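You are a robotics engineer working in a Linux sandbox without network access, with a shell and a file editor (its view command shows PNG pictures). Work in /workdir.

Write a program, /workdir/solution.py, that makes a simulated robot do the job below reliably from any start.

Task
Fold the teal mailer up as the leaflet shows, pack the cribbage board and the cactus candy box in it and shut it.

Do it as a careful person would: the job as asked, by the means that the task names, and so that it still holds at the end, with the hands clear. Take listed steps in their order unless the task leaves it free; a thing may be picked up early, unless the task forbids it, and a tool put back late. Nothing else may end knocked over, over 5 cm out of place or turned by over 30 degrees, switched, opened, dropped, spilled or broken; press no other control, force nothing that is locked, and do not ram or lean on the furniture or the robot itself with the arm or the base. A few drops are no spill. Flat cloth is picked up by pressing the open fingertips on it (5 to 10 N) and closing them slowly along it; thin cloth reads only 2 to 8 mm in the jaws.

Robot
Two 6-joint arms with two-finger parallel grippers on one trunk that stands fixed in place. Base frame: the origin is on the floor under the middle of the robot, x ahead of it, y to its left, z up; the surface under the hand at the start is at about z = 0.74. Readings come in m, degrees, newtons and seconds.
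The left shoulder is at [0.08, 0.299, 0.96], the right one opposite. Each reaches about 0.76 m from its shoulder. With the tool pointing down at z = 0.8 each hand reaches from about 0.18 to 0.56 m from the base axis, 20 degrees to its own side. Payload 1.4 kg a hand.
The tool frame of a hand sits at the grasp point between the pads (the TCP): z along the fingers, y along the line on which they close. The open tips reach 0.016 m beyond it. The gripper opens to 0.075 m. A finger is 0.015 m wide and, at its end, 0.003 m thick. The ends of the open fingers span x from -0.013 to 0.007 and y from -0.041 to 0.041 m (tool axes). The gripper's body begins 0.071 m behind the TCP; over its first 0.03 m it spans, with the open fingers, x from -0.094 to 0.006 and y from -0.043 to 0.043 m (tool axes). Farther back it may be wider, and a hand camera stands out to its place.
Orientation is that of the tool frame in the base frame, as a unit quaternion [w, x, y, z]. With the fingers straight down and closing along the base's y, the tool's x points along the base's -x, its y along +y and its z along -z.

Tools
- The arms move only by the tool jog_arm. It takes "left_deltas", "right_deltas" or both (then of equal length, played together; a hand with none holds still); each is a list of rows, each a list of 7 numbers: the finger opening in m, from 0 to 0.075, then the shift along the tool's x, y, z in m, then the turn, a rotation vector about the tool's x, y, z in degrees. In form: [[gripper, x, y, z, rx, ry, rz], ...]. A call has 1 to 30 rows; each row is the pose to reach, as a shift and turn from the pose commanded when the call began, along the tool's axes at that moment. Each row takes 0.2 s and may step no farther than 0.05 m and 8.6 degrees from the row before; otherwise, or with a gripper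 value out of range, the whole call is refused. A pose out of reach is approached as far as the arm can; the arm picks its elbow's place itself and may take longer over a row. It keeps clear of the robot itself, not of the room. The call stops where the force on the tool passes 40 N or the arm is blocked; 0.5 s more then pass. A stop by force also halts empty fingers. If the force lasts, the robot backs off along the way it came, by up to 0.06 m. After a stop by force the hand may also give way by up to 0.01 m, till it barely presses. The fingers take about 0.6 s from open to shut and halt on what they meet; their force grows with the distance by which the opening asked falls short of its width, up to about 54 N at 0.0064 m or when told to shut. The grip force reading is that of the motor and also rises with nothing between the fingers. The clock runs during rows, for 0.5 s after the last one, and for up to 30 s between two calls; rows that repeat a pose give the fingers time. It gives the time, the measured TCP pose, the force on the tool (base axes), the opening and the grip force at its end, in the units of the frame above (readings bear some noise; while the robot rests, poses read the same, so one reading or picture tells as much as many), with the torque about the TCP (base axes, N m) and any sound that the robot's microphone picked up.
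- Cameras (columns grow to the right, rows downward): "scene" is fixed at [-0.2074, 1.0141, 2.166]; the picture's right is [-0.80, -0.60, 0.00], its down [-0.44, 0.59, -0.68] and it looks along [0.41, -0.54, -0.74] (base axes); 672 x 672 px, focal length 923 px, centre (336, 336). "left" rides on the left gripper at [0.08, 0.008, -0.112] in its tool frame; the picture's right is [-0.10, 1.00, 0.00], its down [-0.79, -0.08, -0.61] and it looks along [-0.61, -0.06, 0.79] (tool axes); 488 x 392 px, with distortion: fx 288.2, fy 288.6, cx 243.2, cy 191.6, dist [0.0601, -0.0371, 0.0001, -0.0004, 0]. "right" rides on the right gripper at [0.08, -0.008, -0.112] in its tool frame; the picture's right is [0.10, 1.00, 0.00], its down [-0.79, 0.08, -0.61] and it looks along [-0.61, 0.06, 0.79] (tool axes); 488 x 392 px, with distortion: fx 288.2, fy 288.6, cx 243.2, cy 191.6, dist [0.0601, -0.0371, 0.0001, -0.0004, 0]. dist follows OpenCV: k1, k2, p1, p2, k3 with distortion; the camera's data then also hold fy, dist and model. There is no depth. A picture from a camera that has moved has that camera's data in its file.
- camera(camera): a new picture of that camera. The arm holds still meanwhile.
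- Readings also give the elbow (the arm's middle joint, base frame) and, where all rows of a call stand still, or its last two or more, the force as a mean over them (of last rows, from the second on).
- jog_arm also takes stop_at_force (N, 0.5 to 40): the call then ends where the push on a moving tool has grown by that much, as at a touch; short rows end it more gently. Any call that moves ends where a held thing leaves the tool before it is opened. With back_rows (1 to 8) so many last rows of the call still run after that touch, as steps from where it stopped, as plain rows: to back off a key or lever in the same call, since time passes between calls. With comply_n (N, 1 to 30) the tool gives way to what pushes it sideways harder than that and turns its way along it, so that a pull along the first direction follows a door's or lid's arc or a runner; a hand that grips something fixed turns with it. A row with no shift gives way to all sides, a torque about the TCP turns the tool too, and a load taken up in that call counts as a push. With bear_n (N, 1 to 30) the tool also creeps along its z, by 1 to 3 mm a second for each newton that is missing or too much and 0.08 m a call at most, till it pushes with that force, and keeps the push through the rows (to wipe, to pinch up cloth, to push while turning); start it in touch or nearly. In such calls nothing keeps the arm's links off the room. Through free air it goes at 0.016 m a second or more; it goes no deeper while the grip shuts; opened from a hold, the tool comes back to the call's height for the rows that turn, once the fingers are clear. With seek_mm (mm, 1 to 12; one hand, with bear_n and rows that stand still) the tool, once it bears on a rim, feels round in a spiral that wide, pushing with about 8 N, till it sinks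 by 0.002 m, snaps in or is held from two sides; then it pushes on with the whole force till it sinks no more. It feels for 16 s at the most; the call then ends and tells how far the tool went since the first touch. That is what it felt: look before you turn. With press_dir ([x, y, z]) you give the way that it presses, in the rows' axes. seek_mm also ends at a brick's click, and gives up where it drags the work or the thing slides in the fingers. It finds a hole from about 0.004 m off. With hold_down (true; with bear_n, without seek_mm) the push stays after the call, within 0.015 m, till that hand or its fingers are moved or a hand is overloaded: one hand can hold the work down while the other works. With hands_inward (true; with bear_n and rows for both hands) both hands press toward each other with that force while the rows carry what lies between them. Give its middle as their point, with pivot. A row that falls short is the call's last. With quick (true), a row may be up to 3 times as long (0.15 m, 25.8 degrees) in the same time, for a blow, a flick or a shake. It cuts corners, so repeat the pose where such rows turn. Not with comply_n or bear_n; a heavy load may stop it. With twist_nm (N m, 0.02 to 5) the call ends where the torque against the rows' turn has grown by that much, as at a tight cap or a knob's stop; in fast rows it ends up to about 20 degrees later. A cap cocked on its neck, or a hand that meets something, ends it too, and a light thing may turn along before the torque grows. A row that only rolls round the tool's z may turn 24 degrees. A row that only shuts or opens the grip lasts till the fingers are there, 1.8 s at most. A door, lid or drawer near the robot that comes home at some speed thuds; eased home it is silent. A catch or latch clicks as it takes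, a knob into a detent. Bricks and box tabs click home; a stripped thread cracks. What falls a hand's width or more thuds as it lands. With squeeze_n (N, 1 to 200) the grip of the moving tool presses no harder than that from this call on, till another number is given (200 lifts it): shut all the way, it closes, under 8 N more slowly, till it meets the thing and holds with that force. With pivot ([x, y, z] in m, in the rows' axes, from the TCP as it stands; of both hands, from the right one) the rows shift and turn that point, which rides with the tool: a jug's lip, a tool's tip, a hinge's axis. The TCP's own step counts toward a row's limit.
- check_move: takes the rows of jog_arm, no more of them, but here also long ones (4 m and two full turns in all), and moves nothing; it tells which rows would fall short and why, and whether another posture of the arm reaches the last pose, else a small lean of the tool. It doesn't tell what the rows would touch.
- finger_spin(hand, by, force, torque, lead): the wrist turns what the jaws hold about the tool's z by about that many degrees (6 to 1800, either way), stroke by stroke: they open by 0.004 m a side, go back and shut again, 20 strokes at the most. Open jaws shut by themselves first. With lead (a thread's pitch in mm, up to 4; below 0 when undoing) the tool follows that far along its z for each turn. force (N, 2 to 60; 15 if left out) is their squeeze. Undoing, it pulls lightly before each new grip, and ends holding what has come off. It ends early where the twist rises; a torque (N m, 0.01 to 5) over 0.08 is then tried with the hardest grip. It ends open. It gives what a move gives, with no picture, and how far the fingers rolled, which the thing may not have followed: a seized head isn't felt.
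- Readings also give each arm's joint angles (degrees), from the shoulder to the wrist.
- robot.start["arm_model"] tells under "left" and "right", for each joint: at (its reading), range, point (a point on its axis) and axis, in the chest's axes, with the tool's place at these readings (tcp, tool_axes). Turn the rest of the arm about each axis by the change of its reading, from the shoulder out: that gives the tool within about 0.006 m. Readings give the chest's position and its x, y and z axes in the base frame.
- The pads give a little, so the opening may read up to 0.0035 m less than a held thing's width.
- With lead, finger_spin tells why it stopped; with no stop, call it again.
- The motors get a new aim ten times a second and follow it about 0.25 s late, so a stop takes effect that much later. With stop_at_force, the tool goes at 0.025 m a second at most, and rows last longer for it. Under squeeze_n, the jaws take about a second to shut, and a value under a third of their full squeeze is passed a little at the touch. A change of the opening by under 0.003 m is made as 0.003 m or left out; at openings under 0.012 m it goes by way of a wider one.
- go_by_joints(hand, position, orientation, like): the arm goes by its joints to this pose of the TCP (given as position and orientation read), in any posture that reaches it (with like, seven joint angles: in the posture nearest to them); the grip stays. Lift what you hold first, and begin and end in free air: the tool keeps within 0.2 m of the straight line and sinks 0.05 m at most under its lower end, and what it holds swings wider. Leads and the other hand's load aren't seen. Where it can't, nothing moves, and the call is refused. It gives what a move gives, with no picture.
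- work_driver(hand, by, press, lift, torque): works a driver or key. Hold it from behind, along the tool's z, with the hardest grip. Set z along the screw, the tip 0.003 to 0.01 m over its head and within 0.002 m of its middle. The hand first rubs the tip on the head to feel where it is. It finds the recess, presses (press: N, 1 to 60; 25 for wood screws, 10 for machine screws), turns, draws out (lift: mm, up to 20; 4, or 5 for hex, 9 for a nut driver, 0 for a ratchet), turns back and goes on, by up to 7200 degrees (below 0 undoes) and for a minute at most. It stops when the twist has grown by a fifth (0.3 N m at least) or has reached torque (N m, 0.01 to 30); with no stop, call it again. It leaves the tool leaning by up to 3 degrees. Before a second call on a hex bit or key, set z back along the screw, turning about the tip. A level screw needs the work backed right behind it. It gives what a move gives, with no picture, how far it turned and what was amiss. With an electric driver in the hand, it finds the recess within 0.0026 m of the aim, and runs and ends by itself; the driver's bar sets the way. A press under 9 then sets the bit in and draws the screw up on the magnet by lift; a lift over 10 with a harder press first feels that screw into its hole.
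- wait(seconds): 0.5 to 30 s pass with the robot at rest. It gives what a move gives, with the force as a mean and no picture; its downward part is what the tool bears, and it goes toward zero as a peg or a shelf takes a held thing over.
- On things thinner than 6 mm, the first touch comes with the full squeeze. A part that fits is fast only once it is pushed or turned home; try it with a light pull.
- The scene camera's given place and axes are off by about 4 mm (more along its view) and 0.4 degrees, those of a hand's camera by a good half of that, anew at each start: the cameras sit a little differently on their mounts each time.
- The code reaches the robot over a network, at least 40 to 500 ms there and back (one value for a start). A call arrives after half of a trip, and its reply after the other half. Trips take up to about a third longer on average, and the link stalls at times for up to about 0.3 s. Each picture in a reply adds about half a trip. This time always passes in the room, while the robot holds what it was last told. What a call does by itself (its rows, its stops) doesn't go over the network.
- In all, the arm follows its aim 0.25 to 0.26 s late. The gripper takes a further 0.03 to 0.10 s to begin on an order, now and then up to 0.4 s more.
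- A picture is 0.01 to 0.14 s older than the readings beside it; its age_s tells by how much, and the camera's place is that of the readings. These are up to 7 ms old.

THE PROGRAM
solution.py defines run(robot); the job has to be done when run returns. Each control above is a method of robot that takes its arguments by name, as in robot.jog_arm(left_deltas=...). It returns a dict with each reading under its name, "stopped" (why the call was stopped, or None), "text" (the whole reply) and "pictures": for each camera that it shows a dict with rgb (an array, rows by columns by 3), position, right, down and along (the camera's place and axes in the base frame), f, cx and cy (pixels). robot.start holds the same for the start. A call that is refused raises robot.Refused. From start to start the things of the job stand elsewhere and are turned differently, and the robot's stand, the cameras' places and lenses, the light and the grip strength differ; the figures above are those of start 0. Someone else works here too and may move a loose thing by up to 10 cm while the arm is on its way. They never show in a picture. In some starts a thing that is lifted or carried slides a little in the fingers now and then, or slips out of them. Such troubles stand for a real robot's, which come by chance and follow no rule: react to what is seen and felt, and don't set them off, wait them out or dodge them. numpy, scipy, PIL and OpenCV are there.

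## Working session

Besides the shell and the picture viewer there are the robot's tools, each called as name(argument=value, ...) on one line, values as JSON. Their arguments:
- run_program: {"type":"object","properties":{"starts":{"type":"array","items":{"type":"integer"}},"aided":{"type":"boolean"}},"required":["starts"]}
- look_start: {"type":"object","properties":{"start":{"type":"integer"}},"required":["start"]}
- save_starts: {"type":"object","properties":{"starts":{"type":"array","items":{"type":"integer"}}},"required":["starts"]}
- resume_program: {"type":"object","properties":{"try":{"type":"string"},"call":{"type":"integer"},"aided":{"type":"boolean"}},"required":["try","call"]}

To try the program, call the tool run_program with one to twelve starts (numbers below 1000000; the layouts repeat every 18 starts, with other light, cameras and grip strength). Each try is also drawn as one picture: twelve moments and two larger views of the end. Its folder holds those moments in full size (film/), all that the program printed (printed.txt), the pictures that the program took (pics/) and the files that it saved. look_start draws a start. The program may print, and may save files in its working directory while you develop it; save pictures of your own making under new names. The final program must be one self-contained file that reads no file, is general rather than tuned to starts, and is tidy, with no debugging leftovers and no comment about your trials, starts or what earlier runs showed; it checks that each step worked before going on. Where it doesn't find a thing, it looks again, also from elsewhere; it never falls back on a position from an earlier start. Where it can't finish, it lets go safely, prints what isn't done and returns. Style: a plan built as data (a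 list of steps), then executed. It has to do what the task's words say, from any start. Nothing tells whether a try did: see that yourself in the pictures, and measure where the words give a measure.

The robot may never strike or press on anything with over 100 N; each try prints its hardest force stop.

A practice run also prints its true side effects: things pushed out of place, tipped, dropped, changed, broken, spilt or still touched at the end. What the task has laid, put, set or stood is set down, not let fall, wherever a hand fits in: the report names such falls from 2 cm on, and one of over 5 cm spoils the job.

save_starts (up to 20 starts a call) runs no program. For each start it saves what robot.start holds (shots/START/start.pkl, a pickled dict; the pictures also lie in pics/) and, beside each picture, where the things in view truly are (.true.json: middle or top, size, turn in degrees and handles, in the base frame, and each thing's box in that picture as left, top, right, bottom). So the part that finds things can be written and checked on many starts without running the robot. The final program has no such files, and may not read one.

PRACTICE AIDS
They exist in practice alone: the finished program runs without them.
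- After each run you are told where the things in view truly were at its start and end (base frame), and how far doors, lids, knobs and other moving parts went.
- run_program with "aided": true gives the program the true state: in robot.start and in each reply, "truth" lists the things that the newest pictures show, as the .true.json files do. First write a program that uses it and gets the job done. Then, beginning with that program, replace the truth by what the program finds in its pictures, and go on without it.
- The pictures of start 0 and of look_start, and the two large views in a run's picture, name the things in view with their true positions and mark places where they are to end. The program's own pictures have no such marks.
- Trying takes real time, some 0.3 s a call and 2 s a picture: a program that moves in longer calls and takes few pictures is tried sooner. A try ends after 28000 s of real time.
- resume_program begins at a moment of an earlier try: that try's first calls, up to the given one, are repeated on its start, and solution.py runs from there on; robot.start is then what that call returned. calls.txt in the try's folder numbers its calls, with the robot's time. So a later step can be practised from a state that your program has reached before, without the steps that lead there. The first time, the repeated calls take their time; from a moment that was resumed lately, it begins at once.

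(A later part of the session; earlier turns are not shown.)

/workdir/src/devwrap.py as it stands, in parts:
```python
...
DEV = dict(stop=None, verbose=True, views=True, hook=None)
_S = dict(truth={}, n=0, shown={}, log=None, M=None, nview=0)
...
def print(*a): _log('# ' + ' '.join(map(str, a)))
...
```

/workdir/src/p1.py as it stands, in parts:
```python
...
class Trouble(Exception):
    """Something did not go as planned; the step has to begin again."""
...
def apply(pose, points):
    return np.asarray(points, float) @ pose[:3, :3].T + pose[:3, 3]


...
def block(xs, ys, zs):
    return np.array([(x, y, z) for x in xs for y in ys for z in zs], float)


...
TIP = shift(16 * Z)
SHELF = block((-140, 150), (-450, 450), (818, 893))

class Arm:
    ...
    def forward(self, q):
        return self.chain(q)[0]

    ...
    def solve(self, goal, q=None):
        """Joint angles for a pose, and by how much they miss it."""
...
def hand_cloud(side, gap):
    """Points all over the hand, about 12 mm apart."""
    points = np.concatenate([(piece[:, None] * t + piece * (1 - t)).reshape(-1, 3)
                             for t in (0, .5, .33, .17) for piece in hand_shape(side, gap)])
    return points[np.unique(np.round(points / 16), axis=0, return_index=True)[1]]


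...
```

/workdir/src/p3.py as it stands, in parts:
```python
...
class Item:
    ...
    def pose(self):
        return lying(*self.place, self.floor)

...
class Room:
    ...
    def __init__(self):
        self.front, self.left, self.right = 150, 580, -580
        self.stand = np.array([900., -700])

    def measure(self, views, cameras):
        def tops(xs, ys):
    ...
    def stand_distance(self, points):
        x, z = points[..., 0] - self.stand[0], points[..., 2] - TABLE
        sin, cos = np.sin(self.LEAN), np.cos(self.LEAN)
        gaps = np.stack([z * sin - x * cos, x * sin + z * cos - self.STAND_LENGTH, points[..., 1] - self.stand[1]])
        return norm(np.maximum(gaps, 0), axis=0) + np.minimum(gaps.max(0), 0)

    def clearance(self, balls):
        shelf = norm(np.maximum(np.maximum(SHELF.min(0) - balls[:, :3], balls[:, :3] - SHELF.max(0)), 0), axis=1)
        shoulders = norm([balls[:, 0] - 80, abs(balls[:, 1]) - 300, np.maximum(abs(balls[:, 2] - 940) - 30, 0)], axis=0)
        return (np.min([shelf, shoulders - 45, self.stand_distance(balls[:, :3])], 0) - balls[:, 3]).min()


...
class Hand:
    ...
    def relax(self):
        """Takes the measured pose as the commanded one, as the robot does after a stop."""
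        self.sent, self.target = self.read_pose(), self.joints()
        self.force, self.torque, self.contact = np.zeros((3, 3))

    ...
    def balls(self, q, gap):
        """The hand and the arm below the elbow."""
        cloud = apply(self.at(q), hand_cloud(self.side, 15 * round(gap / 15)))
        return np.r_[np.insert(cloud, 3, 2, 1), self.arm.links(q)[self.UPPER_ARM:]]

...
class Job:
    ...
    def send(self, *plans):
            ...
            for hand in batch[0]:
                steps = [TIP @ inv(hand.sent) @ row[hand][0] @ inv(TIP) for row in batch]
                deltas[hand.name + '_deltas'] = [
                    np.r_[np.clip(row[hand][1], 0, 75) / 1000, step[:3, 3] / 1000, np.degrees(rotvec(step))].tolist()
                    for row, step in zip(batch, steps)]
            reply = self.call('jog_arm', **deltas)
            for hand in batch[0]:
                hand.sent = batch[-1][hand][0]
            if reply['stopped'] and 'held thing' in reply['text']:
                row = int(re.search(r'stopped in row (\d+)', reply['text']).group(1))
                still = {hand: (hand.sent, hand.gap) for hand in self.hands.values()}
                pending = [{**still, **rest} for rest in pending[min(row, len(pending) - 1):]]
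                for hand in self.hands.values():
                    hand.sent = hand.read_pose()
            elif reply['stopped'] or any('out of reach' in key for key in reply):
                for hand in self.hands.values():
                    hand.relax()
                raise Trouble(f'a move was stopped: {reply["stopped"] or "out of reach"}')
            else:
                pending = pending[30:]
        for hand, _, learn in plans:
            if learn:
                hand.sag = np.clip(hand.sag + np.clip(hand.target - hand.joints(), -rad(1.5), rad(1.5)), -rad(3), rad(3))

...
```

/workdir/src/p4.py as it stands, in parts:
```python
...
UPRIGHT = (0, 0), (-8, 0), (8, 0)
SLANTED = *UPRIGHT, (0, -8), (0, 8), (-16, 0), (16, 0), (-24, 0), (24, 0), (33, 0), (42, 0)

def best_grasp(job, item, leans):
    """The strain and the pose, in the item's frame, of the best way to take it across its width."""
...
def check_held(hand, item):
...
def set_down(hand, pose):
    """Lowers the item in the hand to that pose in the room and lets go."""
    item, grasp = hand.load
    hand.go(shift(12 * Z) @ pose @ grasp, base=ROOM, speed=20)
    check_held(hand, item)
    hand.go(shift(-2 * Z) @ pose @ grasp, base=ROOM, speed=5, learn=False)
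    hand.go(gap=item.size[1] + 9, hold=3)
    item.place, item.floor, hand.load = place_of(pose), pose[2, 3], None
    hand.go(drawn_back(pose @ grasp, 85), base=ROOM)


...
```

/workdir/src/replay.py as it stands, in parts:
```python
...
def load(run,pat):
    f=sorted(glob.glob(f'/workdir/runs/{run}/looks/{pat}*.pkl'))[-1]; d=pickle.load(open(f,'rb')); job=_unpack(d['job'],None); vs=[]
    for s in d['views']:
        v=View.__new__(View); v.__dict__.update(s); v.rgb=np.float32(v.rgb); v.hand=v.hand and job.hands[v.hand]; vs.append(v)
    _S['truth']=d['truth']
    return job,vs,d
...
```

```bash
cd /workdir && cat src/devwrap.py && cat src/build.py && cat src/dry.py && cat src/replay.py; ls runs/095_start0 runs/095_start0/pics runs/095_start0/film; cat runs/095_start0/calls.txt | sed -n 25,40p
```

```text
# ======================================================================================== DEV WRAPPER (never in the final)
import os as _os, pickle as _pk, sys as _sys, glob as _glob, time as _time, traceback as _tb, copy as _copy
np.set_printoptions(precision=1, suppress=True, linewidth=220)
DEV = dict(stop=None, verbose=True, views=True, hook=None)
_S = dict(truth={}, n=0, shown={}, log=None, M=None, nview=0)
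_TN = {'front': 'front wall', 'back': 'back wall', 'lid': 'lid', 'flap': 'tuck flap'}
for _s in ('left ', 'right '):
    _TN.update({_s + a: _s + b for a, b in (('front ear', 'front ear'), ('back ear', 'back ear'), ('outer', 'outer wall'),
                                            ('top', 'wall top'), ('inner', 'inner wall'), ('wing', 'lid wing'))})
_SH = {c: ''.join(w[0] for w in c.split()) if ' ' in c else c[:2] for c in CREASES}
def _f(v, k=0): return '[' + ' '.join(f'{a:.{k}f}' for a in v) + ']'
def _log(t):
    _S['log'].write(t + '\n'); _S['log'].flush()
def _ta(): return {c: _S['truth']['teal mailer ' + n]['now'] for c, n in _TN.items() if 'teal mailer ' + n in _S['truth']}
def _tp(n):
    t = _S['truth'].get(n)
    return None if t is None else np.r_[1000 * np.array(t['centre'][:2]), t['yaw']]
def _state(job):
    t = _tp('teal mailer'); o = 'box' + _f(place_of(job.box))
    if t is not None:
        d = place_of(job.box) - t; d[2] = wrap(2 * d[2]) / 2; o += ' err' + _f(d)
    ta = _ta()
    return o + ' ' + ' '.join(f"{_SH[c]}={a:.0f}" + (f"({ta[c]:.0f})" if c in ta and abs(ta[c] - a) > 2.5 else '') for c, a in job.angles.items() if abs(a) > 2 or abs(ta.get(c, 0)) > 2)
def _caller():
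    f = _sys._getframe(2)
    while f.f_code.co_name in ('go', 'send', 'call', '_send', '_call', 'follow', 'travel', 'look', '_look', 'run', '<genexpr>', '<listcomp>', 'view', '_view', '_inspect', 'inspect', '<lambda>'): f = f.f_back
    return f'{f.f_code.co_name}:{f.f_lineno}'
_call0, _send0, _view0, _take0, _insp0, _item0, _best0, _fit0 = Job.call, Job.send, Job.view, Job.take_in, Job.inspect, Job.find_item, Job.best_place, Job.fit
def _call(job, tool, **k):
    _S['n'] += 1
    r = _call0(job, tool, **k)
    for t in r.get('truth', []): _S['truth'][t['name']] = t
    ex = {a: b for a, b in r.items() if not a.startswith(('left_', 'right_', 'chest')) and a not in ('text', 'time', 'truth', 'pictures') and b and 'joints allow' not in a and 'stops so far' not in a}
    if ex: _log(f"    ! {str(ex)[:260]}")
    return r
def _send(job, *plans):
    try: _send0(job, *plans)
    finally:
        o = f"  {_S['n']} {_caller()}"
        for hand, _, _ in plans:
            p = hand.point(hand.contact); e = p - apply(hand.goal(), hand.contact)
            o += f" |{hand.name[0]}{_f(p)} e{_f(e)} F{_f(job.box[:3, :3].T @ job.reading[hand.name + '_wrist_force'])}"
            if hand.opening > 1 or hand.gap: o += f" g{hand.opening:.1f}/{job.reading[hand.name + '_finger_force']:.0f}"
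            if hand.joint_margin(hand.joints()) < 3: o += ' Q' + _f(np.degrees(hand.joints()))
        t = _tp('teal mailer')
        if t is not None:
            t = np.r_[t, _S['truth']['teal mailer']['tilt']]
            if _S['M'] is None or (abs(t - _S['M']) > 2.5).any(): o += ' M' + _f(t); _S['M'] = t
        ch = {c: a for c, a in _ta().items() if abs(a - _S['shown'].get(c, 0)) > 2.5}; _S['shown'].update(ch)
        _log(o + ' ' + ' '.join(f'{_SH[c]}={a:.0f}' for c, a in ch.items()))
def _view(job, hand=None, reply=None):
    v = _view0(job, hand, reply); v.n = _S['n']; return v
def _dump(job, kind, views, **k):
    if not DEV['views']: return
    _S['nview'] += 1; vs = []
    for v in views:
        v = _copy.copy(v); v.rgb = np.uint8(v.rgb); v.hand = v.hand and v.hand.side; vs.append(v.__dict__)
    _os.makedirs('looks', exist_ok=True)
    with open(f"looks/{_S['n']:03d}_{kind}.pkl", 'wb') as f: _pk.dump(dict(job=_pack(job), views=vs, truth=dict(_S['truth']), **k), f)
def _fit(job, views, est):
    r = _fit0(job, views, est); _S['fit'] = r[1:]; _S.setdefault('fits', []).append(r); return r
def _take(job, *views):
    before = [h.point() for h in job.hands.values()]
    if len(views) == 1: _dump(job, 'look', views)
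    ok = _take0(job, *views)
    d = ' '.join(h.name[0] + _f(h.point() - b) for h, b in zip(job.hands.values(), before) if any(v.hand is h for v in views))
    _log(f"  {_S['n']} LOOK {''.join(v.hand.name[0] if v.hand else 's' for v in views)} {'' if ok else 'BAD '}{_S['fit'][0]:.0f}/{_S['fit'][1]:.0f} {d} {_state(job)}")
    return ok
def _inspect(job, hands, *outs):
    _S['fits'] = []; seen = []
    def v(job, hand=None, reply=None):
        seen.append(_view(job, hand, reply))
        if len(seen) == len(hands): _dump(job, 'inspect', seen, outcomes=outs)
        return seen[-1]
    Job.view = v
    try: _insp0(job, hands, *outs)
    finally:
        Job.view = _view
        _log('    inspect ' + ' | '.join(' '.join(f'{_SH[c]}{b[0]:.0f}>{r[0].angles[c]:.0f}' for c, b in o.items()) + f' {r[1]:.0f}/{r[2]:.0f}' for o, r in zip(outs, _S['fits'])))
def _item(job, item, views, floor=TABLE):
    _dump(job, 'item' + item.name[1], views[-4:], name=item.name, floor=floor)
    ok = _item0(job, item, views, floor); t = _tp('cribbage board' if 'board' in item.name else 'cactus candy box')
    o = f"  {_S['n']} ITEM {item.name[:5]} {len(views)}v " + (_f(item.place) if ok else 'NOT FOUND')
    if t is not None:
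        d = (item.place if ok else 0) - t; d[2] = wrap(2 * d[2]) / 2; o += ' err' + _f(d)
    _log(o); return ok
def _best(job, usual, stages, supports=()):
    p = _best0(job, usual, stages, supports)
    if _caller().split(':')[0] != 'pinch_place': _log(f'    place {_f(p)} usual {usual} strain {job.strain(lying(*p), stages):.2f}')
    return p
Job.call, Job.send, Job.view, Job.take_in, Job.inspect, Job.find_item, Job.best_place, Job.fit = _call, _send, _view, _take, _inspect, _item, _best, _fit
def _pack(job):
    h = {s: {k: (tuple(v) if k == 'grip' and v else (v[0].name, v[1]) if k == 'load' and v else v) for k, v in hand.__dict__.items() if k not in ('job', 'arm')} for s, hand in job.hands.items()}
    return _copy.deepcopy(dict(hands=h, arms={s: hand.arm.__dict__ for s, hand in job.hands.items()}, est=job.estimate.__dict__, room=job.room.__dict__, done=job.done, n=_S['n'], truth=_S['truth'],
                items={n: {k: v for k, v in i.__dict__.items() if k != 'colour'} for n, i in job.items.items()},
                reading={k: v for k, v in job.reading.items() if k not in ('pictures', 'arm_model', 'truth')}))
def _unpack(d, robot):
    class R: start = _pk.load(open('/workdir/shots/0/start.pkl', 'rb'))
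    job = Job(R); job.robot = robot; job.reading = d['reading']; job.done = d['done']
    job.estimate.__dict__.update(d['est']); job.room.__dict__.update(d['room'])
    for n, i in d['items'].items(): job.items[n].__dict__.update(i)
    for s, h in d['hands'].items():
        hand = job.hands[s]; hand.__dict__.update(h); hand.arm.__dict__.update(d['arms'][s])
        if hand.grip: hand.grip = Grip(*hand.grip)
        if hand.load: hand.load = job.items[hand.load[0]], hand.load[1]
    _S['n'] = d['n']; _S['truth'] = d['truth']
    return job
def _key(r): return np.r_[r['time'], r['left_joint angles'], r['right_joint angles']]
class _Stop(BaseException): pass
def ckpt(job, name):
    _os.makedirs('/workdir/ck2', exist_ok=True)
    with open(f"/workdir/ck2/{job.reading['time']:08.1f}_{_os.getpid()}_{int(_time.time())}.pkl", 'wb') as f: _pk.dump(_pack(job), f)
    _log(f"== {name} | call {_S['n']} t={job.reading['time']:.0f} real={_time.time() - _S['t0']:.0f} cpu={_time.process_time():.0f} | {_state(job)}")
def _wrap(step):
    def action(job):
        ckpt(job, step.name)
        if DEV['stop'] and DEV['stop'] in step.name: raise _Stop
        try: step.action(job)
        except Trouble as t:
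            _log(f'  TROUBLE {t}')
            if DEV.get('halt'): raise _Stop
            raise
    return step._replace(action=action)
PLAN = [_wrap(s) for s in PLAN]
_print = print
def print(*a): _log('# ' + ' '.join(map(str, a)))
def run(robot):
    _S['log'] = open('log.txt', 'w'); _S['t0'] = _time.time()
    if robot.start['time'] > 1:
        t = robot.start['time']; fs = [f for f in _glob.glob('/workdir/ck2/*.pkl') if abs(float(_os.path.basename(f).split('_')[0]) - t) < 3]
        ds = [_pk.load(open(f, 'rb')) for f in sorted(fs, key=_os.path.getmtime)]
        d = min(ds, key=lambda d: abs(_key(d['reading']) - _key(robot.start)).sum())
        _log(f"resumed at {d['n']} mismatch {abs(_key(d['reading']) - _key(robot.start)).sum():.1f}"); job = _unpack(d, robot)
    else:
        job = Job(robot)
        for t in robot.start.get('truth', []): _S['truth'][t['name']] = t
    try:
        if DEV['hook']: DEV['hook'](job); ckpt(job, 'hook done')
        else:
            left = work(job); attempt(clear_hands, job); ckpt(job, 'END')
            _print('not done: ' + left[0].name if left else 'DONE')
    except _Stop: _print('stopped')
    except Exception: _log(_tb.format_exc()); _print(_tb.format_exc()[-600:])
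    _print(_state(job))
import sys
s=''.join(open(f'/workdir/src/p{k}.py').read() for k in(1,2,3,4,5))
if sys.argv[1:]:
    s+=open('/workdir/src/devwrap.py').read()
    if len(sys.argv)>2: s+=f'DEV.update({sys.argv[2]})\n'
    if len(sys.argv)>3: s+=open(sys.argv[3]).read()
compile(s,'solution.py','exec'); open('/workdir/solution.py','w').write(s); print(len(s.splitlines()),'lines')
"""dry run: kinematic robot, no pictures.  python3 src/dry.py [-v] LAYOUTS"""
import sys,json,pickle,time,os
os.environ['OMP_NUM_THREADS']='1'
exec(compile(''.join(open(f'/workdir/src/p{k}.py').read() for k in(1,2,3,4,5)),'/workdir/solution.py','exec'))
np.set_printoptions(precision=0,suppress=True,linewidth=200)
V='-v' in sys.argv
ROOMS=[(.28,.65,-.10),(.27,.58,-.21),(.13,.50,-.06),(.12,.50,-.11),(.18,.50,-.05),(.12,.46,-.14),(.23,.53,-.09),(.22,.57,-.02),(.13,.49,-.14),(.22,.57,-.24),(.15,.47,-.12),(.14,.5,-.19),(.2,.53,-.1),(.23,.58,-.14),(.27,.62,-.1),(.22,.5,-.2),(.16,.5,-.15),(.13,.49,-.08)]
class Fake:
    class Refused(Exception): pass
    def __init__(s,k):
        s.start=pickle.load(open(f'/workdir/shots/{k}/start.pkl','rb')); s.r={a:b for a,b in s.start.items() if a!='pictures'}; s.r['stopped']=None; s.worst={}
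    def jog_arm(s,**k):
        j=s.job; Q={h:h.joints() for h in j.hands.values()}; P={h:h.read_pose() for h in Q}; n=len(next(iter(k.values()))); G={h:h.opening for h in Q}; prev={h:np.zeros(7) for h in Q}
        f=sys._getframe(3); names=[]
        while f: names.append(f.f_code.co_name); f=f.f_back
        free='travel' in names
        for i in range(n):
            for h in Q:
                if h.name+'_deltas' not in k: continue
                row=np.array(k[h.name+'_deltas'][i]); assert norm(row[1:4]-prev[h][1:4])<=.05 and np.degrees(norm(rotvec(rot(rad(row[4:]))@rot(rad(prev[h][4:])).T)))<=8.6; prev[h]=row
                Q[h],miss=h.arm.solve(P[h]@inv(TIP)@twist(np.r_[1000*row[1:4],rad(row[4:])])@TIP,Q[h]); G[h]=row[0]*1000
                s.note('miss',-miss,-2)
            B={h:h.balls(Q[h] if not h.force.any() else h.target,G[h]) for h in Q}
            for h in Q:
                if h.name+'_deltas' not in k: continue
                s.note('joint'+h.name[0],h.joint_margin(Q[h]),2); s.note('room'+h.name[0],j.room.clearance(B[h]),10)
                if free: s.note('card'+h.name[0],card_clearance(B[h],j.box,j.angles),6)
            s.note('hands',ball_clearance(*B.values()),6)
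        for h in Q:
            if h.name+'_deltas' not in k: continue
            T=h.arm.forward(Q[h]-h.FRICTION*h.heading*0)@inv(TIP); x,y,z,w=Rotation.from_matrix(T[:3,:3]).as_quat(); g=G[h]
            if g==0 and (h.grip or names[1] in('take_hold','crease_flap')): g=2.2
            for it in j.items.values():
                if g==it.size[1]-10 and ('pick_up' in names or h.load): g=it.size[1]
            s.r.update({h.name+'_position':T[:3,3]/1000,h.name+'_orientation':[w,x,y,z],h.name+'_joint angles':np.insert(np.degrees(Q[h]),2,0),h.name+'_finger_gap':g/1000})
        s.r['time']+=.2*n+.7; return dict(s.r,heard='click')
    def note(s,n,v,lim):
        if v<lim: s.worst[n]=min(s.worst.get(n,v),round(v))
    def wait(s,seconds): s.r['time']+=seconds; return s.r
Hand.FRICTION=np.zeros(6)
Job.view=lambda j,*a:None
Job.look=lambda j,*a:True
Job.find_item=lambda j,*a:True
def insp(j,hands,*o):
    for c,b in o[0].items(): j.estimate.expect(c,*b)
Job.inspect=insp
bp=Job.best_place
def best(j,usual,stages,supports=()):
    p=bp(j,usual,stages,supports); st=j.strain(lying(*p),stages)
    if sys._getframe(1).f_code.co_name!='pinch_place' and (V or st>.8): j.robot.txt+=f' {p}{st:.1f}'
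    return p
Job.best_place=best
for k in [int(a) for a in sys.argv[1:] if a[0]!='-']:
    r=Fake(k); j=r.job=Job(r); T={}; t0=time.time()
    for kk in (k%18,k%18+18):
      for c in('scene','left','right'):
        for t in json.load(open(f'/workdir/shots/{kk}/pics/000_{c}.true.json'))['things']: T[t['name']]=t
    tp=lambda n:np.r_[1000*np.array(T[n]['centre'][:2]),T[n]['yaw']]
    j.estimate.move_box(0,0,tp('teal mailer')); j.done.add('survey'); a=1000*np.array(ROOMS[k%18]); j.room.front=a[0]; j.room.stand=a[1:]; j.room.left,j.room.right=500,-500
    for it,n in zip(j.items.values(),('cribbage board','cactus candy box')): it.place=tp(n)
    for h in j.hands.values(): rest(h)
    print('== layout',k); tries=dict.fromkeys(PLAN,0)
    while step:=next((s for s in PLAN if not s.test(j)),None):
        tries[step]+=1; r.txt=''; r.worst={}; t1=time.time()
        if tries[step]>step.tries: print('GIVE UP',step.name); break
        try: step.action(j)
        except Trouble as t: r.txt+=f' TROUBLE {t}'; print(step.name,r.txt); break
        if step.name.startswith(('put','slide')) and V: r.txt+=f' {place_of(j.box)} {[i.place for i in j.items.values()]}'
        if V or r.worst or r.txt: print(f"  {step.name} t={r.r['time']:.0f} cpu{time.time()-t1:.0f}{r.txt} {r.worst or ''}",flush=True)
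    print(f"  end t={r.r['time']:.0f} cpu {time.time()-t0:.0f}",[v for v in tries.values() if v>1])
import os,sys,glob,pickle
os.environ['OMP_NUM_THREADS']='1'
exec(compile(''.join(open(f'/workdir/src/p{k}.py').read() for k in(1,2,3,4,5)),'/workdir/solution.py','exec'))
_src=open('/workdir/src/devwrap.py').read()
exec(_src.replace('Job.call, Job.send, Job.view, Job.take_in, Job.inspect, Job.find_item, Job.best_place, Job.fit = _call','_ = _call').replace('_print = print\ndef print','def _p'))
def load(run,pat):
    f=sorted(glob.glob(f'/workdir/runs/{run}/looks/{pat}*.pkl'))[-1]; d=pickle.load(open(f,'rb')); job=_unpack(d['job'],None); vs=[]
    for s in d['views']:
        v=View.__new__(View); v.__dict__.update(s); v.rgb=np.float32(v.rgb); v.hand=v.hand and job.hands[v.hand]; vs.append(v)
    _S['truth']=d['truth']
    return job,vs,d
def draw(view,est=None,mask=None,scale=1):
    im=np.clip(255*(view.rgb/255)**.8,0,255).astype(np.uint8); im[view.hidden]=im[view.hidden]//2+(40,0,0)
    if mask is not None: im[mask]=(0,255,0)
    im=cv2.resize(im,None,fx=scale,fy=scale,interpolation=cv2.INTER_CUBIC)
    if est is not None:
        for p in est.outline(view)[0]: cv2.circle(im,tuple(np.round((p+.5)*scale-.5).astype(int).tolist()),1 if scale>1 else 0,(255,255,0),-1)
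    return im
def show(ims,cols=3,h=None):
    h=h or min(i.shape[0] for i in ims); ims=[cv2.resize(i,(i.shape[1]*h//i.shape[0],h),interpolation=cv2.INTER_AREA) for i in ims]
    rows=[np.hstack(ims[k:k+cols]) for k in range(0,len(ims),cols)]; w=max(r.shape[1] for r in rows)
    cv2.imwrite('/workdir/pics/m.png',np.vstack([np.pad(r,((0,0),(0,w-r.shape[1]),(0,0))) for r in rows])[...,::-1])
runs/095_start0:
calls.txt
film
film.png
log.txt
looks
pics
printed.txt
solution.py

runs/095_start0/film:
00_0s.png
01_0s.png
02_8s.png
03_21s.png
04_22s.png
05_30s.png
06_39s.png
07_43s.png
08_49s.png
09_61s.png
10_66s.png
11_67s.png

runs/095_start0/pics:
000_left.json
000_left.png
000_right.json
000_right.png
000_scene.json
000_scene.png
001_scene.json
001_scene.png
002_left.json
002_left.png
003_right.json
003_right.png
007_left.json
007_left.png
008_right.json
008_right.png
009_scene.json
009_scene.png
013_left.json
013_left.png
014_right.json
014_right.png
015_scene.json
015_scene.png
018_left.json
018_left.png
025_left.json
025_left.png
026_right.json
026_right.png
027_scene.json
027_scene.png
029_right.json
029_right.png
042_right.json
042_right.png
043_left.json
043_left.png
044_scene.json
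044_scene.png
25 47.3 s camera
26 49.4 s jog_arm
27 51.2 s jog_arm
28 53.4 s jog_arm
29 55.2 s jog_arm
30 58.4 s jog_arm
31 59.6 s jog_arm
32 61.2 s jog_arm
33 62.8 s jog_arm
34 64.5 s jog_arm
35 65.0 s camera
36 65.7 s camera
37 66.4 s camera
```

```bash
cd /workdir && tail -22 runs/095_start11/log.txt; cat > /tmp/t.py <<'E'
exec(open('/workdir/src/replay.py').read())
job,vs,d=load('095_start11','*itema')
it=job.items['candy box']; print(it.place)
s,p=best_grasp(job,it,SLANTED); h=job.right
print(s); P=it.pose@p; print(P)
q,_=h.solve(P); print(h.arm.forward(q)); 
for name,T in (('true',P),('read',h.arm.forward(q))):
    c=apply(T,hand_cloud(1,75)); m=(c[:,2]>805)&(c[:,2]<900); print(name,c[m][c[m][:,0].argmin()])
E
python3 /tmp/t.py
```

```text
  13 ITEM candy 9v [232 -159 -91] err[2 4 -2]
# put the cribbage board aside
== put the cribbage board aside | call 13 t=16 real=14 cpu=5 | box[412 20 -99] err[4 5 -0] 
  14 approach:1256 |l[-254 75 89] e[1 -2 1] F[-0 -3 0] g75.0/0 
  15 ITEM cribb 1v [535 268 -129] err[6 4 0]
  16 pick_up:1276 |l[-261 81 28] e[-0 1 -1] F[-0 0 0] g75.0/0 
  17 pick_up:1277 |l[-266 80 5] e[-2 -1 1] F[-0 -0 -0] g75.0/0 
  18 pick_up:1278 |l[-265 82 4] e[-1 0 -1] F[1 -1 2] g41.2/48 
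  19 pick_up:1281 |l[-265 80 36] e[-1 -2 -4] F[0 0 -2] g41.2/47 
  20 put_aside:1354 |l[-373 -140 40] e[-2 3 -0] F[-0 2 -1] g41.2/48 
  21 set_down:1289 |l[-372 -145 18] e[-0 -2 2] F[-1 0 -1] g41.2/47 
  22 set_down:1291 |l[-371 -144 3] e[0 -1 -0] F[0 1 0] g41.2/48 
  23 set_down:1292 |l[-371 -144 3] e[1 -1 -0] F[0 0 0] g51.2/0 
  24 set_down:1294 |l[-364 -151 90] e[0 1 1] F[-0 -0 0] g51.2/0 
  25 ITEM cribb 1v [328 410 -150] err[4 6 -0]
# put the candy box aside
== put the candy box aside | call 25 t=38 real=26 cpu=7 | box[412 20 -99] err[6 7 -0] 
  26 approach:1256 |r[207 -146 90] e[1 3 2] F[-1 0 0] g75.0/0 
  27 ITEM candy 1v [232 -159 -89] err[2 4 0]
    ! {'right hand out of reach, approached as far as the arm can': "row 2 (row 2: the arm would meet the robot's body; short by 0.009 m and 0.0 degrees)"}
  28 pick_up:1276 |r[206 -148 58] e[0 0 0] F[-1 0 0] g75.0/0 
  TROUBLE a move was stopped: out of reach
[ 232.4 -159.4  -90.5]
0.0
[[  -0.    -1.     0.   232.4]
 [  -1.     0.     0.  -159.4]
 [   0.     0.    -1.   743. ]
 [   0.     0.     0.     1. ]]
[[  -0.    -1.    -0.   226.4]
 [  -1.     0.     0.  -159.3]
 [  -0.     0.    -1.   741.2]
 [   0.     0.     0.     1. ]]
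true [ 168.8 -165.8  829. ]
read [ 164.5 -167.3  814.4]
```

```bash
cd /workdir && python3 - <<'E'
import re
def sub(f,a,b,n=1):
    s=open(f).read(); assert s.count(a)>=1,(f,a); assert n==0 or s.count(a)==n,(f,a,s.count(a)); open(f,'w').write(s.replace(a,b))
sub('src/p1.py','SHELF = block((-140, 150), (-450, 450), (818, 893))','SHELF = block((-140, 160), (-450, 450), (818, 893))')
sub('src/p3.py',"""        self.stand = np.array([900., -700])
""","""        self.stand = np.array([900., -700])
        self.berth = 0
""")
sub('src/p3.py',"np.min([shelf, shoulders - 45, self.stand_distance(balls[:, :3])], 0)","np.min([shelf - self.berth, shoulders - 45, self.stand_distance(balls[:, :3])], 0)")
sub('src/p3.py',"""            if reply['stopped'] and 'held thing' in reply['text']:
""","""            if reply['stopped'] and 'held thing' in reply['text'] and not any(hand.load for hand in ways):
""")
sub('src/p3.py',"""                    hand.relax()
                raise Trouble(f'a move was stopped""","""                    hand.relax()
                self.room.berth += 8 * ("robot's body" in reply['text'])
                raise Trouble(f'a move was stopped""")
sub('src/p4.py',"(0, -8), (0, 8), (-16, 0)","(0, -8), (0, 8), (0, -14), (0, 14), (-16, 0)")
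sub('src/p5.py',"""            item, grasp = hand.load
""","""            item, grasp = hand.load
            check_held(hand, item)
""")
sub('src/devwrap.py',"            if DEV.get('halt'): raise _Stop\n","            _S['troubles'] = _S.get('troubles', 0) + 1\n            if _S['troubles'] >= DEV.get('halt', 99): raise _Stop\n")
E
cat > /workdir/src/ed.py <<'E'
def sub(f,a,b,n=1):
    f='/workdir/src/'+f+'.py'; s=open(f).read(); assert s.count(a)>=1,(f,a); assert n==0 or s.count(a)==n,(f,a,s.count(a)); open(f,'w').write(s.replace(a,b))
E
python3 src/build.py dev "stop='make the front',halt=3"
```

```text
2236 lines
```

run_program(starts=[0,11], aided=true)

```text
start 0: the program ran to its end; ended at 251 s after 134 calls; force stops 1, the hardest at 40 N; side effects: none; picture: runs/096_start0/film.png
truly, at the start (base frame, m): teal mailer middle [0.438, 0.17, 0.741], turned -80.0 degrees; cribbage board middle [0.697, 0.408, 0.748], turned -89.0 degrees; teal mailer inside top [0.442, 0.17, 0.743], turned -80.0 degrees; cactus candy box middle [0.48, -0.247, 0.749], turned 151.0 degrees; teal mailer left front ear middle [0.339, 0.261, 0.741], turned to -0.0 degrees (shut 90.0, open 0.0); teal mailer left outer wall middle [0.417, 0.288, 0.741], turned to -0.0 degrees (shut 90.0, open 0.0); teal mailer left wall top middle [0.411, 0.322, 0.741], turned to -0.0 degrees (shut 90.0, open 0.0); teal mailer left inner wall middle [0.405, 0.355, 0.741], turned to -0.0 degrees (shut 90.0, open 0.0); teal mailer front wall middle [0.357, 0.155, 0.741], turned to 0.0 degrees (shut 90.0, open 0.0); teal mailer left back ear middle [0.499, 0.29, 0.741], turned to 0.0 degrees (shut 90.0, open 0.0); teal mailer back wall middle [0.52, 0.185, 0.741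], turned to -0.0 degrees (shut 90.0, open 0.0); teal mailer left lid wing middle [0.582, 0.298, 0.741], turned to 0.0 degrees (shut 90.0, open 0.0); teal mailer right front ear middle [0.377, 0.049, 0.741], turned to -0.0 degrees (shut 90.0, open 0.0); teal mailer lid middle [0.6, 0.199, 0.741], turned to -0.0 degrees (shut 90.0, open 0.0); teal mailer right outer wall middle [0.46, 0.052, 0.741], turned to -0.0 degrees (shut 90.0, open 0.0); teal mailer right back ear middle [0.538, 0.079, 0.741], turned to 0.0 degrees (shut 90.0, open 0.0)
truly, at the end (base frame, m): teal mailer middle [0.443, 0.088, 0.742], turned -67.0 degrees; cribbage board middle [0.558, 0.433, 0.748], turned -88.0 degrees; teal mailer inside top [0.447, 0.089, 0.743], turned -67.0 degrees; cactus candy box middle [0.359, -0.407, 0.749], turned 179.0 degrees; teal mailer front wall middle [0.381, 0.062, 0.769], turned to 59.6 degrees (shut 90.0, open 0.0); teal mailer left front ear middle [0.34, 0.161, 0.768], turned to 0.0 degrees (shut 90.0, open 0.0); teal mailer left outer wall middle [0.397, 0.198, 0.742], turned to 0.1 degrees (shut 90.0, open 0.0); teal mailer right front ear middle [0.424, -0.037, 0.768], turned to 0.0 degrees (shut 90.0, open 0.0); teal mailer left wall top middle [0.383, 0.23, 0.742], turned to -0.1 degrees (shut 90.0, open 0.0); teal mailer back wall middle [0.52, 0.12, 0.741], turned to 0.1 degrees (shut 90.0, open 0.0); teal mailer right outer wall middle [0.49, -0.023, 0.742], turned to 0.1 degrees (shut 90.0, open 0.0); teal mailer left back ear middle [0.477, 0.218, 0.742], turned to 0.3 degrees (shut 90.0, open 0.0); teal mailer left inner wall middle [0.37, 0.262, 0.742], turned to -0.0 degrees (shut 90.0, open 0.0); teal mailer right wall top middle [0.503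, -0.055, 0.742], turned to -0.1 degrees (shut 90.0, open 0.0); teal mailer right back ear middle [0.56, 0.02, 0.742], turned to 0.1 degrees (shut 90.0, open 0.0); teal mailer right inner wall middle [0.517, -0.086, 0.742], turned to -0.1 degrees (shut 90.0, open 0.0)
truly, parts that move: teal mailer left front ear turns from 90 (shut) to 0 (open) degrees: -0 at the start, -0 to -0 on the way, 0 at the end; teal mailer left outer wall turns from 90 (shut) to 0 (open) degrees: -0 at the start, -0 to 0.7 on the way, 0.1 at the end; teal mailer left wall top turns from 90 (shut) to 0 (open) degrees: -0 at the start, -0.2 to -0 on the way, -0.1 at the end; teal mailer left inner wall turns from 90 (shut) to 0 (open) degrees: -0 at the start, -0 to 0.1 on the way, -0 at the end; teal mailer front wall turns from 90 (shut) to 0 (open) degrees: 0 at the start, 0 to 110.5 on the way, 59.6 at the end; teal mailer left back ear turns from 90 (shut) to 0 (open) degrees: 0 at the start, 0 to 0.3 on the way, 0.3 at the end; teal mailer back wall turns from 90 (shut) to 0 (open) degrees: -0 at the start, -0 to 0.2 on the way, 0.1 at the end; teal mailer left lid wing turns from 90 (shut) to 0 (open) degrees: 0 at the start, 0 to 0 on the way, 0 at the end
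stopped
box[445 89 -67] err[2 1 -0] fr=59

start 11: the program ran to its end; ended at 200 s after 135 calls; force stops 0; side effects: none; picture: runs/096_start11/film.png
truly, at the start (base frame, m): teal mailer middle [0.408, 0.015, 0.741], turned -99.0 degrees; cribbage board middle [0.529, 0.264, 0.748], turned 51.0 degrees; teal mailer inside top [0.412, 0.014, 0.743], turned -99.0 degrees; cactus candy box middle [0.23, -0.163, 0.749], turned 91.0 degrees; teal mailer right front ear middle [0.31, -0.079, 0.741], turned to -0.0 degrees (shut 90.0, open 0.0); teal mailer right outer wall middle [0.389, -0.104, 0.741], turned to -0.0 degrees (shut 90.0, open 0.0); teal mailer right wall top middle [0.383, -0.138, 0.741], turned to -0.0 degrees (shut 90.0, open 0.0); teal mailer right inner wall middle [0.378, -0.172, 0.741], turned to -0.0 degrees (shut 90.0, open 0.0); teal mailer front wall middle [0.326, 0.028, 0.741], turned to 0.0 degrees (shut 90.0, open 0.0); teal mailer right back ear middle [0.471, -0.104, 0.741], turned to 0.0 degrees (shut 90.0, open 0.0); teal mailer back wall middle [0.49, 0.001, 0.741], turned to -0.0 degrees (shut 90.0, open 0.0); teal mailer left front ear middle [0.344, 0.134, 0.741], turned to -0.0 degrees (shut 90.0, open 0.0); teal mailer right lid wing middle [0.554, -0.11, 0.741], turned to 0.0 degrees (shut 90.0, open 0.0); teal mailer left outer wall middle [0.427, 0.133, 0.741], turned to -0.0 degrees (shut 90.0, open 0.0); teal mailer lid middle [0.57, -0.011, 0.741], turned to -0.0 degrees (shut 90.0, open 0.0); teal mailer left back ear middle [0.505, 0.108, 0.741], turned to 0.0 degrees (shut 90.0, open 0.0)
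truly, at the end (base frame, m): teal mailer middle [0.414, 0.062, 0.742], turned -70.0 degrees; cribbage board middle [0.325, 0.404, 0.748], turned 30.0 degrees; teal mailer inside top [0.418, 0.064, 0.743], turned -70.0 degrees; cactus candy box middle [0.327, -0.413, 0.749], turned 0.0 degrees; teal mailer front wall middle [0.35, 0.039, 0.768], turned to 58.3 degrees (shut 90.0, open 0.0); teal mailer left front ear middle [0.314, 0.141, 0.767], turned to 0.0 degrees (shut 90.0, open 0.0); teal mailer right front ear middle [0.387, -0.062, 0.767], turned to 0.1 degrees (shut 90.0, open 0.0); teal mailer left outer wall middle [0.373, 0.175, 0.742], turned to 0.0 degrees (shut 90.0, open 0.0); teal mailer left wall top middle [0.362, 0.208, 0.742], turned to -0.1 degrees (shut 90.0, open 0.0); teal mailer back wall middle [0.492, 0.09, 0.741], turned to 0.1 degrees (shut 90.0, open 0.0); teal mailer right outer wall middle [0.454, -0.051, 0.742], turned to 0.0 degrees (shut 90.0, open 0.0); teal mailer left inner wall middle [0.35, 0.24, 0.742], turned to 0.1 degrees (shut 90.0, open 0.0); teal mailer right wall top middle [0.466, -0.084, 0.742], turned to 0.1 degrees (shut 90.0, open 0.0); teal mailer right back ear middle [0.527, -0.011, 0.742], turned to 0.1 degrees (shut 90.0, open 0.0); teal mailer right inner wall middle [0.477, -0.115, 0.742], turned to -0.1 degrees (shut 90.0, open 0.0); teal mailer lid middle [0.569, 0.118, 0.742], turned to 0.3 degrees (shut 90.0, open 0.0)
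truly, parts that move: teal mailer right front ear turns from 90 (shut) to 0 (open) degrees: -0 at the start, -0 to 0.1 on the way, 0.1 at the end; teal mailer right outer wall turns from 90 (shut) to 0 (open) degrees: -0 at the start, -0 to 0.6 on the way, 0 at the end; teal mailer right wall top turns from 90 (shut) to 0 (open) degrees: -0 at the start, -0 to 0.4 on the way, 0.1 at the end; teal mailer right inner wall turns from 90 (shut) to 0 (open) degrees: -0 at the start, -0.1 to -0 on the way, -0.1 at the end; teal mailer front wall turns from 90 (shut) to 0 (open) degrees: 0 at the start, 0 to 109.5 on the way, 58.3 at the end; teal mailer right back ear turns from 90 (shut) to 0 (open) degrees: 0 at the start, 0 to 0.1 on the way, 0.1 at the end; teal mailer back wall turns from 90 (shut) to 0 (open) degrees: -0 at the start, -0 to 0.1 on the way, 0.1 at the end; teal mailer left front ear turns from 90 (shut) to 0 (open) degrees: -0 at the start, -0 to -0 on the way, 0 at the end
stopped
box[417 68 -70] err[3 6 -0] fr=58
```

```bash
cd /workdir && sed -n '/== slide/,$p' runs/096_start0/log.txt | cut -c1-190; grep -n -B3 -A3 "TROUBLE" runs/096_start0/log.txt | head -0
```

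```text
== slide the blank into place | call 35 t=66 real=39 cpu=8 | box[442 169 -80] err[4 -1 0] 
  36 rest:1188 |r[444 -237 190] e[0 0 1] F[-0 1 -0] g64.3/0 
  37 slide_blank:1444 |l[-193 13 53] e[2 0 -0] F[0 -0 0] 
  38 slide_blank:1444 |r[192 -11 56] e[-3 2 3] F[1 -1 0] 
  39 LOOK l 124/126 l[1 2 0] box[442 170 -80] err[4 -0 0] 
  40 LOOK r 179/193 r[11 4 2] box[439 170 -80] err[1 -0 0] 
  41 slide_blank:1448 |l[-193 13 8] e[2 -0 -1] F[0 -0 -0] |r[198 -14 8] e[3 -1 -1] F[-1 1 0] 
  42 slide_blank:1449 |l[-194 10 3] e[1 -3 -1] F[1 2 9] |r[198 -16 4] e[3 -3 0] F[0 -0 8] 
  43 slide_blank:1451 |l[-82 -90 3] e[3 -4 -0] F[-2 2 5] |r[304 -3 3] e[6 1 -1] F[-2 -1 5] M[415 79 -66 0] 
  44 slide_blank:1452 |l[-83 -89 3] e[-1 0 -0] F[-1 1 6] |r[303 -3 3] e[-1 0 -0] F[0 -2 7] 
  45 slide_blank:1458 |l[-195 12 74] e[0 2 1] F[1 -1 0] |r[198 -16 73] e[-1 0 0] F[-1 -1 -0] 
  46 LOOK l 157/168 l[19 -17 -0] box[414 78 -66] err[-0 -1 0] 
  47 LOOK r 172/178 r[-1 -4 -0] box[416 78 -66] err[2 -1 0] 
# lift the front wall
== lift the front wall | call 47 t=90 real=56 cpu=10 | box[416 78 -66] err[2 -1 0] 
  48 over_front_wall:1630 |l[-28 -76 62] e[-3 1 3] F[-0 -0 -1] g74.9/0 
  49 LOOK l 108/123 l[-0 1 -1] box[416 78 -66] err[2 -1 0] 
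  50 over_front_wall:1632 |l[-25 -77 28] e[0 0 -2] F[-1 1 -0] g74.9/0 
  51 LOOK l 70/94 l[-1 -0 -0] box[416 78 -66] err[2 -1 0] 
  52 pinch_flat_wall:1643 |l[-23 -122 5] e[2 -2 0] F[-0 0 -0] g74.9/0 
  53 LOOK l 59/67 l[0 -1 0] box[416 78 -66] err[2 -1 0] 
  54 pinch_flat_wall:1645 |l[-25 -121 -0] e[-0 -1 1] F[1 -1 6] g74.9/0 
  55 pinch_flat_wall:1646 |l[-27 -105 0] e[-2 0 1] F[0 -2 3] g74.9/0 M[420 82 -66 0] 
  56 pinch_flat_wall:1648 |l[-26 -43 -0] e[-1 -3 -3] F[-0 -0 18] g74.9/0 
  57 pinch_flat_wall:1649 |l[-27 -41 0] e[-2 -1 -2] F[-0 -6 19] g74.9/0 
  58 pinch_flat_wall:1650 |l[-27 -41 0] e[-2 -1 -2] F[0 -5 19] g70.7/9 
  59 roll_up:1608 |l[-27 -32 0] e[-2 -1 -3] F[-1 -4 18] g67.2/4 M[423 82 -66 0] fr=11
  60 roll_up:1608 |l[-27 -31 -0] e[-2 -0 -3] F[0 -3 18] g65.6/8 fr=22
  61 roll_up:1608 |l[-28 -30 -2] e[-3 1 -3] F[-0 -3 17] g61.4/0 fr=5
  62 roll_up:1611 |l[-26 -33 2] e[-1 -3 -1] F[1 -0 10] g62.4/0 
  63 roll_up:1612 |l[-26 -38 2] e[-1 -5 -1] F[1 1 7] g74.9/0 M[426 84 -66 0] 
  64 roll_up:1613 |l[-29 -31 8] e[-4 0 -3] F[1 1 -1] g74.9/0 
  66 LOOK lr 240/252 l[0 -7 -0] r[0 -4 0] box[427 83 -66] err[1 -1 -0] fr=6
    inspect fr11>6 240/252
# lift the front wall
== lift the front wall | call 66 t=122 real=79 cpu=11 | box[427 83 -66] err[1 -1 -0] fr=6
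  67 stand_on_base:1619 |l[-26 -38 4] e[-1 -1 -3] F[0 -1 -1] g74.9/0 
  68 stand_on_base:1620 |l[-27 -42 0] e[-2 -5 -3] F[0 1 16] g74.9/0 
  69 pinch_front_wall:1663 |l[-28 -40 0] e[-3 -2 -3] F[-1 -3 16] g74.9/0 
  70 pinch_front_wall:1664 |l[-27 -38 1] e[-2 -2 -2] F[-0 -3 15] g70.4/9 
  71 roll_up:1608 |l[-28 -41 0] e[-3 -1 -2] F[-0 -3 14] g65.9/3 fr=19
  72 roll_up:1608 |l[-28 -40 -1] e[-3 -0 -2] F[-1 -1 13] g62.4/0 fr=6
  73 roll_up:1608 |l[-28 -38 -3] e[-4 2 -3] F[-2 -2 15] g58.2/0 
  74 roll_up:1611 |l[-26 -41 1] e[-1 -4 -1] F[1 1 6] g58.9/0 
  75 roll_up:1612 |l[-26 -48 4] e[-1 -5 -0] F[1 0 6] g74.9/0 M[429 85 -66 0] 
  76 roll_up:1613 |l[-22 -40 15] e[3 1 4] F[1 1 -0] g74.9/0 
  78 LOOK lr 237/260 l[-0 -3 0] r[-0 -3 0] box[430 84 -66] err[1 -1 -0] fr=7
    inspect fr17>7 237/260
# lift the front wall
== lift the front wall | call 78 t=144 real=94 cpu=13 | box[430 84 -66] err[1 -1 -0] fr=7
  79 stand_on_base:1619 |l[-26 -39 9] e[-1 -2 2] F[1 -0 -0] g74.9/0 
  80 stand_on_base:1620 |l[-26 -42 -0] e[-1 -4 -3] F[1 1 19] g74.9/0 
  81 pinch_front_wall:1663 |l[-27 -39 0] e[-2 -2 -3] F[-1 -3 19] g74.6/0 
  82 pinch_front_wall:1664 |l[-27 -38 0] e[-2 -2 -3] F[-1 -4 18] g71.0/12 
  83 roll_up:1608 |l[-27 -41 0] e[-2 -1 -3] F[-1 -4 16] g66.6/6 fr=23
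  84 roll_up:1608 |l[-28 -41 -1] e[-3 -1 -3] F[-0 -3 17] g62.4/4 fr=36
  85 roll_up:1608 |l[-28 -42 -3] e[-3 -2 -3] F[-1 -4 17] g58.9/5 fr=47
  86 roll_up:1611 |l[-26 -44 1] e[-1 -4 -0] F[2 1 8] g58.9/7 fr=23
  87 roll_up:1612 |l[-26 -50 3] e[-1 -4 -1] F[1 1 9] g74.6/0 
  88 roll_up:1613 |l[-24 -42 8] e[1 2 -3] F[1 1 -0] g74.9/0 M[432 86 -66 0] 
  90 LOOK lr 225/239 l[-0 -3 -0] r[-0 -3 0] box[433 85 -66] err[1 -1 -0] fr=22
    inspect fr18>22 225/239
# lift the front wall
== lift the front wall | call 90 t=167 real=111 cpu=14 | box[433 85 -66] err[1 -1 -0] fr=22
  91 stand_on_base:1619 |l[-24 -37 8] e[1 0 1] F[0 -0 -0] g74.9/0 
  92 stand_on_base:1620 |l[-25 -40 -0] e[-0 -3 -3] F[2 -0 19] g74.9/0 
  93 pinch_front_wall:1663 |l[-26 -39 -0] e[-1 -2 -3] F[1 -4 18] g74.6/0 
  94 pinch_front_wall:1664 |l[-25 -36 -0] e[-0 -2 -3] F[0 -3 15] g65.9/7 
  95 roll_up:1608 |l[-25 -41 -0] e[-0 -1 -3] F[1 -2 16] g61.1/2 fr=38
  96 roll_up:1608 |l[-26 -40 -1] e[-1 -0 -3] F[0 -2 15] g57.9/1 fr=52
  97 roll_up:1608 |l[-26 -40 -3] e[-1 0 -3] F[-1 -3 15] g54.1/10 fr=65
    ! {'stopped': 'stopped in row 5 (left hand): the held thing left the tool; the commanded pose is now the measured one', 'stopped in row 5 (left hand)': 'the held thing left the tool; the
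  99 roll_up:1611 |l[-24 -43 2] e[1 -4 0] F[-0 -2 5] g52.8/2 fr=47
  100 roll_up:1612 |l[-23 -49 4] e[2 -3 -1] F[0 0 8] g74.6/0 fr=31
  101 roll_up:1613 |l[-26 -44 8] e[-1 1 -3] F[1 0 -1] g74.6/0 M[435 88 -66 0] 
  103 LOOK lr 225/237 l[0 -4 0] r[-0 -3 0] box[436 86 -66] err[1 -2 -0] fr=30
    inspect fr33>30 225/237
# raise the front wall
== raise the front wall | call 103 t=191 real=128 cpu=15 | box[436 86 -66] err[1 -2 -0] fr=30
  104 stand_on_base:1619 |l[-25 -44 6] e[-0 -1 -1] F[0 0 -0] g74.6/0 
  105 stand_on_base:1620 |l[-26 -48 0] e[-1 -4 -3] F[0 -1 14] g74.9/0 
  106 raise_front_wall:1674 |l[-26 -41 0] e[-1 -5 -3] F[-0 -1 13] g59.8/0 
    ! {'stopped': 'stopped in row 3 (left hand): the force on the tool passed its limit at 40 N (the readings are from after the stop); the commanded pose is now the measured one', 'stopped 
  107 raise_front_wall:1676 |l[-25 -76 7] e[0 0 0] F[1 0 1] g39.0/3 M[432 85 -66 0] fr=51
  TROUBLE a move was stopped: stopped in row 3 (left hand): the force on the tool passed its limit at 40 N (the readings are from after the stop); the commanded pose is now the measured one
#   a move was stopped: stopped in row 3 (left hand): the force on the tool passed its limit at 40 N (the readings are from after the stop); the commanded pose is now the measured one
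  108 clear_hands:2037 |l[-25 -77 8] e[0 -1 1] F[-0 -2 1] g39.0/2 
  109 clear_hands:2046 |l[-25 -78 8] e[1 -2 1] F[0 -1 -1] g64.0/0 M[435 86 -67 0] fr=31
  110 clear_hands:2047 |l[-24 -74 78] e[1 -2 1] F[1 -0 -1] g64.0/0 
  111 clear_hands:2037 |r[219 -32 81] e[1 1 2] F[-0 -2 -1] 
  112 clear_hands:2046 |r[220 -32 81] e[1 1 2] F[0 -1 -1] 
  113 clear_hands:2047 |r[219 -45 145] e[2 -0 -3] F[0 -0 -2] 
  114 rest:1188 |l[-267 -47 190] e[-3 -2 -1] F[1 1 1] g64.0/0 
  115 rest:1188 |r[305 -295 192] e[0 -2 2] F[-0 1 1] 
  118 LOOK lrs 624/632 l[2 0 1] r[1 1 1] box[436 87 -66] err[1 1 1] fr=31
    inspect  624/632 |  624/632 |  624/632 |  624/632
# raise the front wall
== raise the front wall | call 118 t=217 real=146 cpu=18 | box[436 87 -66] err[1 1 1] fr=31
  119 over_front_wall:1630 |l[-19 -77 61] e[6 0 1] F[-3 -0 -0] g74.9/0 
  120 LOOK l 93/116 l[-2 0 -0] box[435 86 -66] err[0 0 1] fr=31
  121 over_front_wall:1632 |l[-26 -79 29] e[-1 -2 -0] F[-1 1 1] g74.9/0 
  122 LOOK l 59/78 l[1 -0 -0] box[435 86 -66] err[0 0 1] fr=31
  123 stand_on_base:1619 |l[-26 -43 7] e[-1 1 0] F[0 1 0] g74.9/0 
  124 stand_on_base:1620 |l[-27 -47 0] e[-2 -3 -3] F[1 1 14] g74.9/0 
  125 raise_front_wall:1674 |l[-29 -39 0] e[-4 -3 -3] F[-0 0 14] g58.9/0 
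  126 raise_front_wall:1676 |l[-28 -36 -1] e[-3 -5 -3] F[0 -0 14] g38.4/2 M[430 83 -66 0] fr=57
  127 raise_front_wall:1676 |l[-27 -29 -4] e[-2 -8 -3] F[-1 -1 13] g18.9/2 M[427 81 -66 0] fr=81
  128 raise_front_wall:1676 |l[-27 -23 -7] e[-2 -11 -4] F[0 -1 14] g2.2/54 fr=102
  129 raise_front_wall:1679 |l[-28 -61 3] e[-3 -10 -1] F[-1 -4 9] g2.2/54 fr=110
  130 raise_front_wall:1680 |l[-27 -61 4] e[-2 -9 -1] F[3 -0 4] g2.2/54 fr=92
  131 raise_front_wall:1681 |l[-26 -59 3] e[-1 -8 -1] F[2 -1 4] g30.1/0 M[435 84 -67 0] fr=68
  132 raise_front_wall:1682 |l[-25 -54 81] e[-0 -3 -0] F[-0 -0 -0] g30.1/0 M[443 88 -67 0] fr=60
  134 LOOK lr 322/356 l[0 -5 -1] r[2 -1 1] box[445 89 -67] err[2 1 -0] fr=59
    inspect fr58>59 322/356 | fr35>59 322/356
# make the front wall stay up
== make the front wall stay up | call 134 t=249 real=169 cpu=20 | box[445 89 -67] err[2 1 -0] fr=59
```

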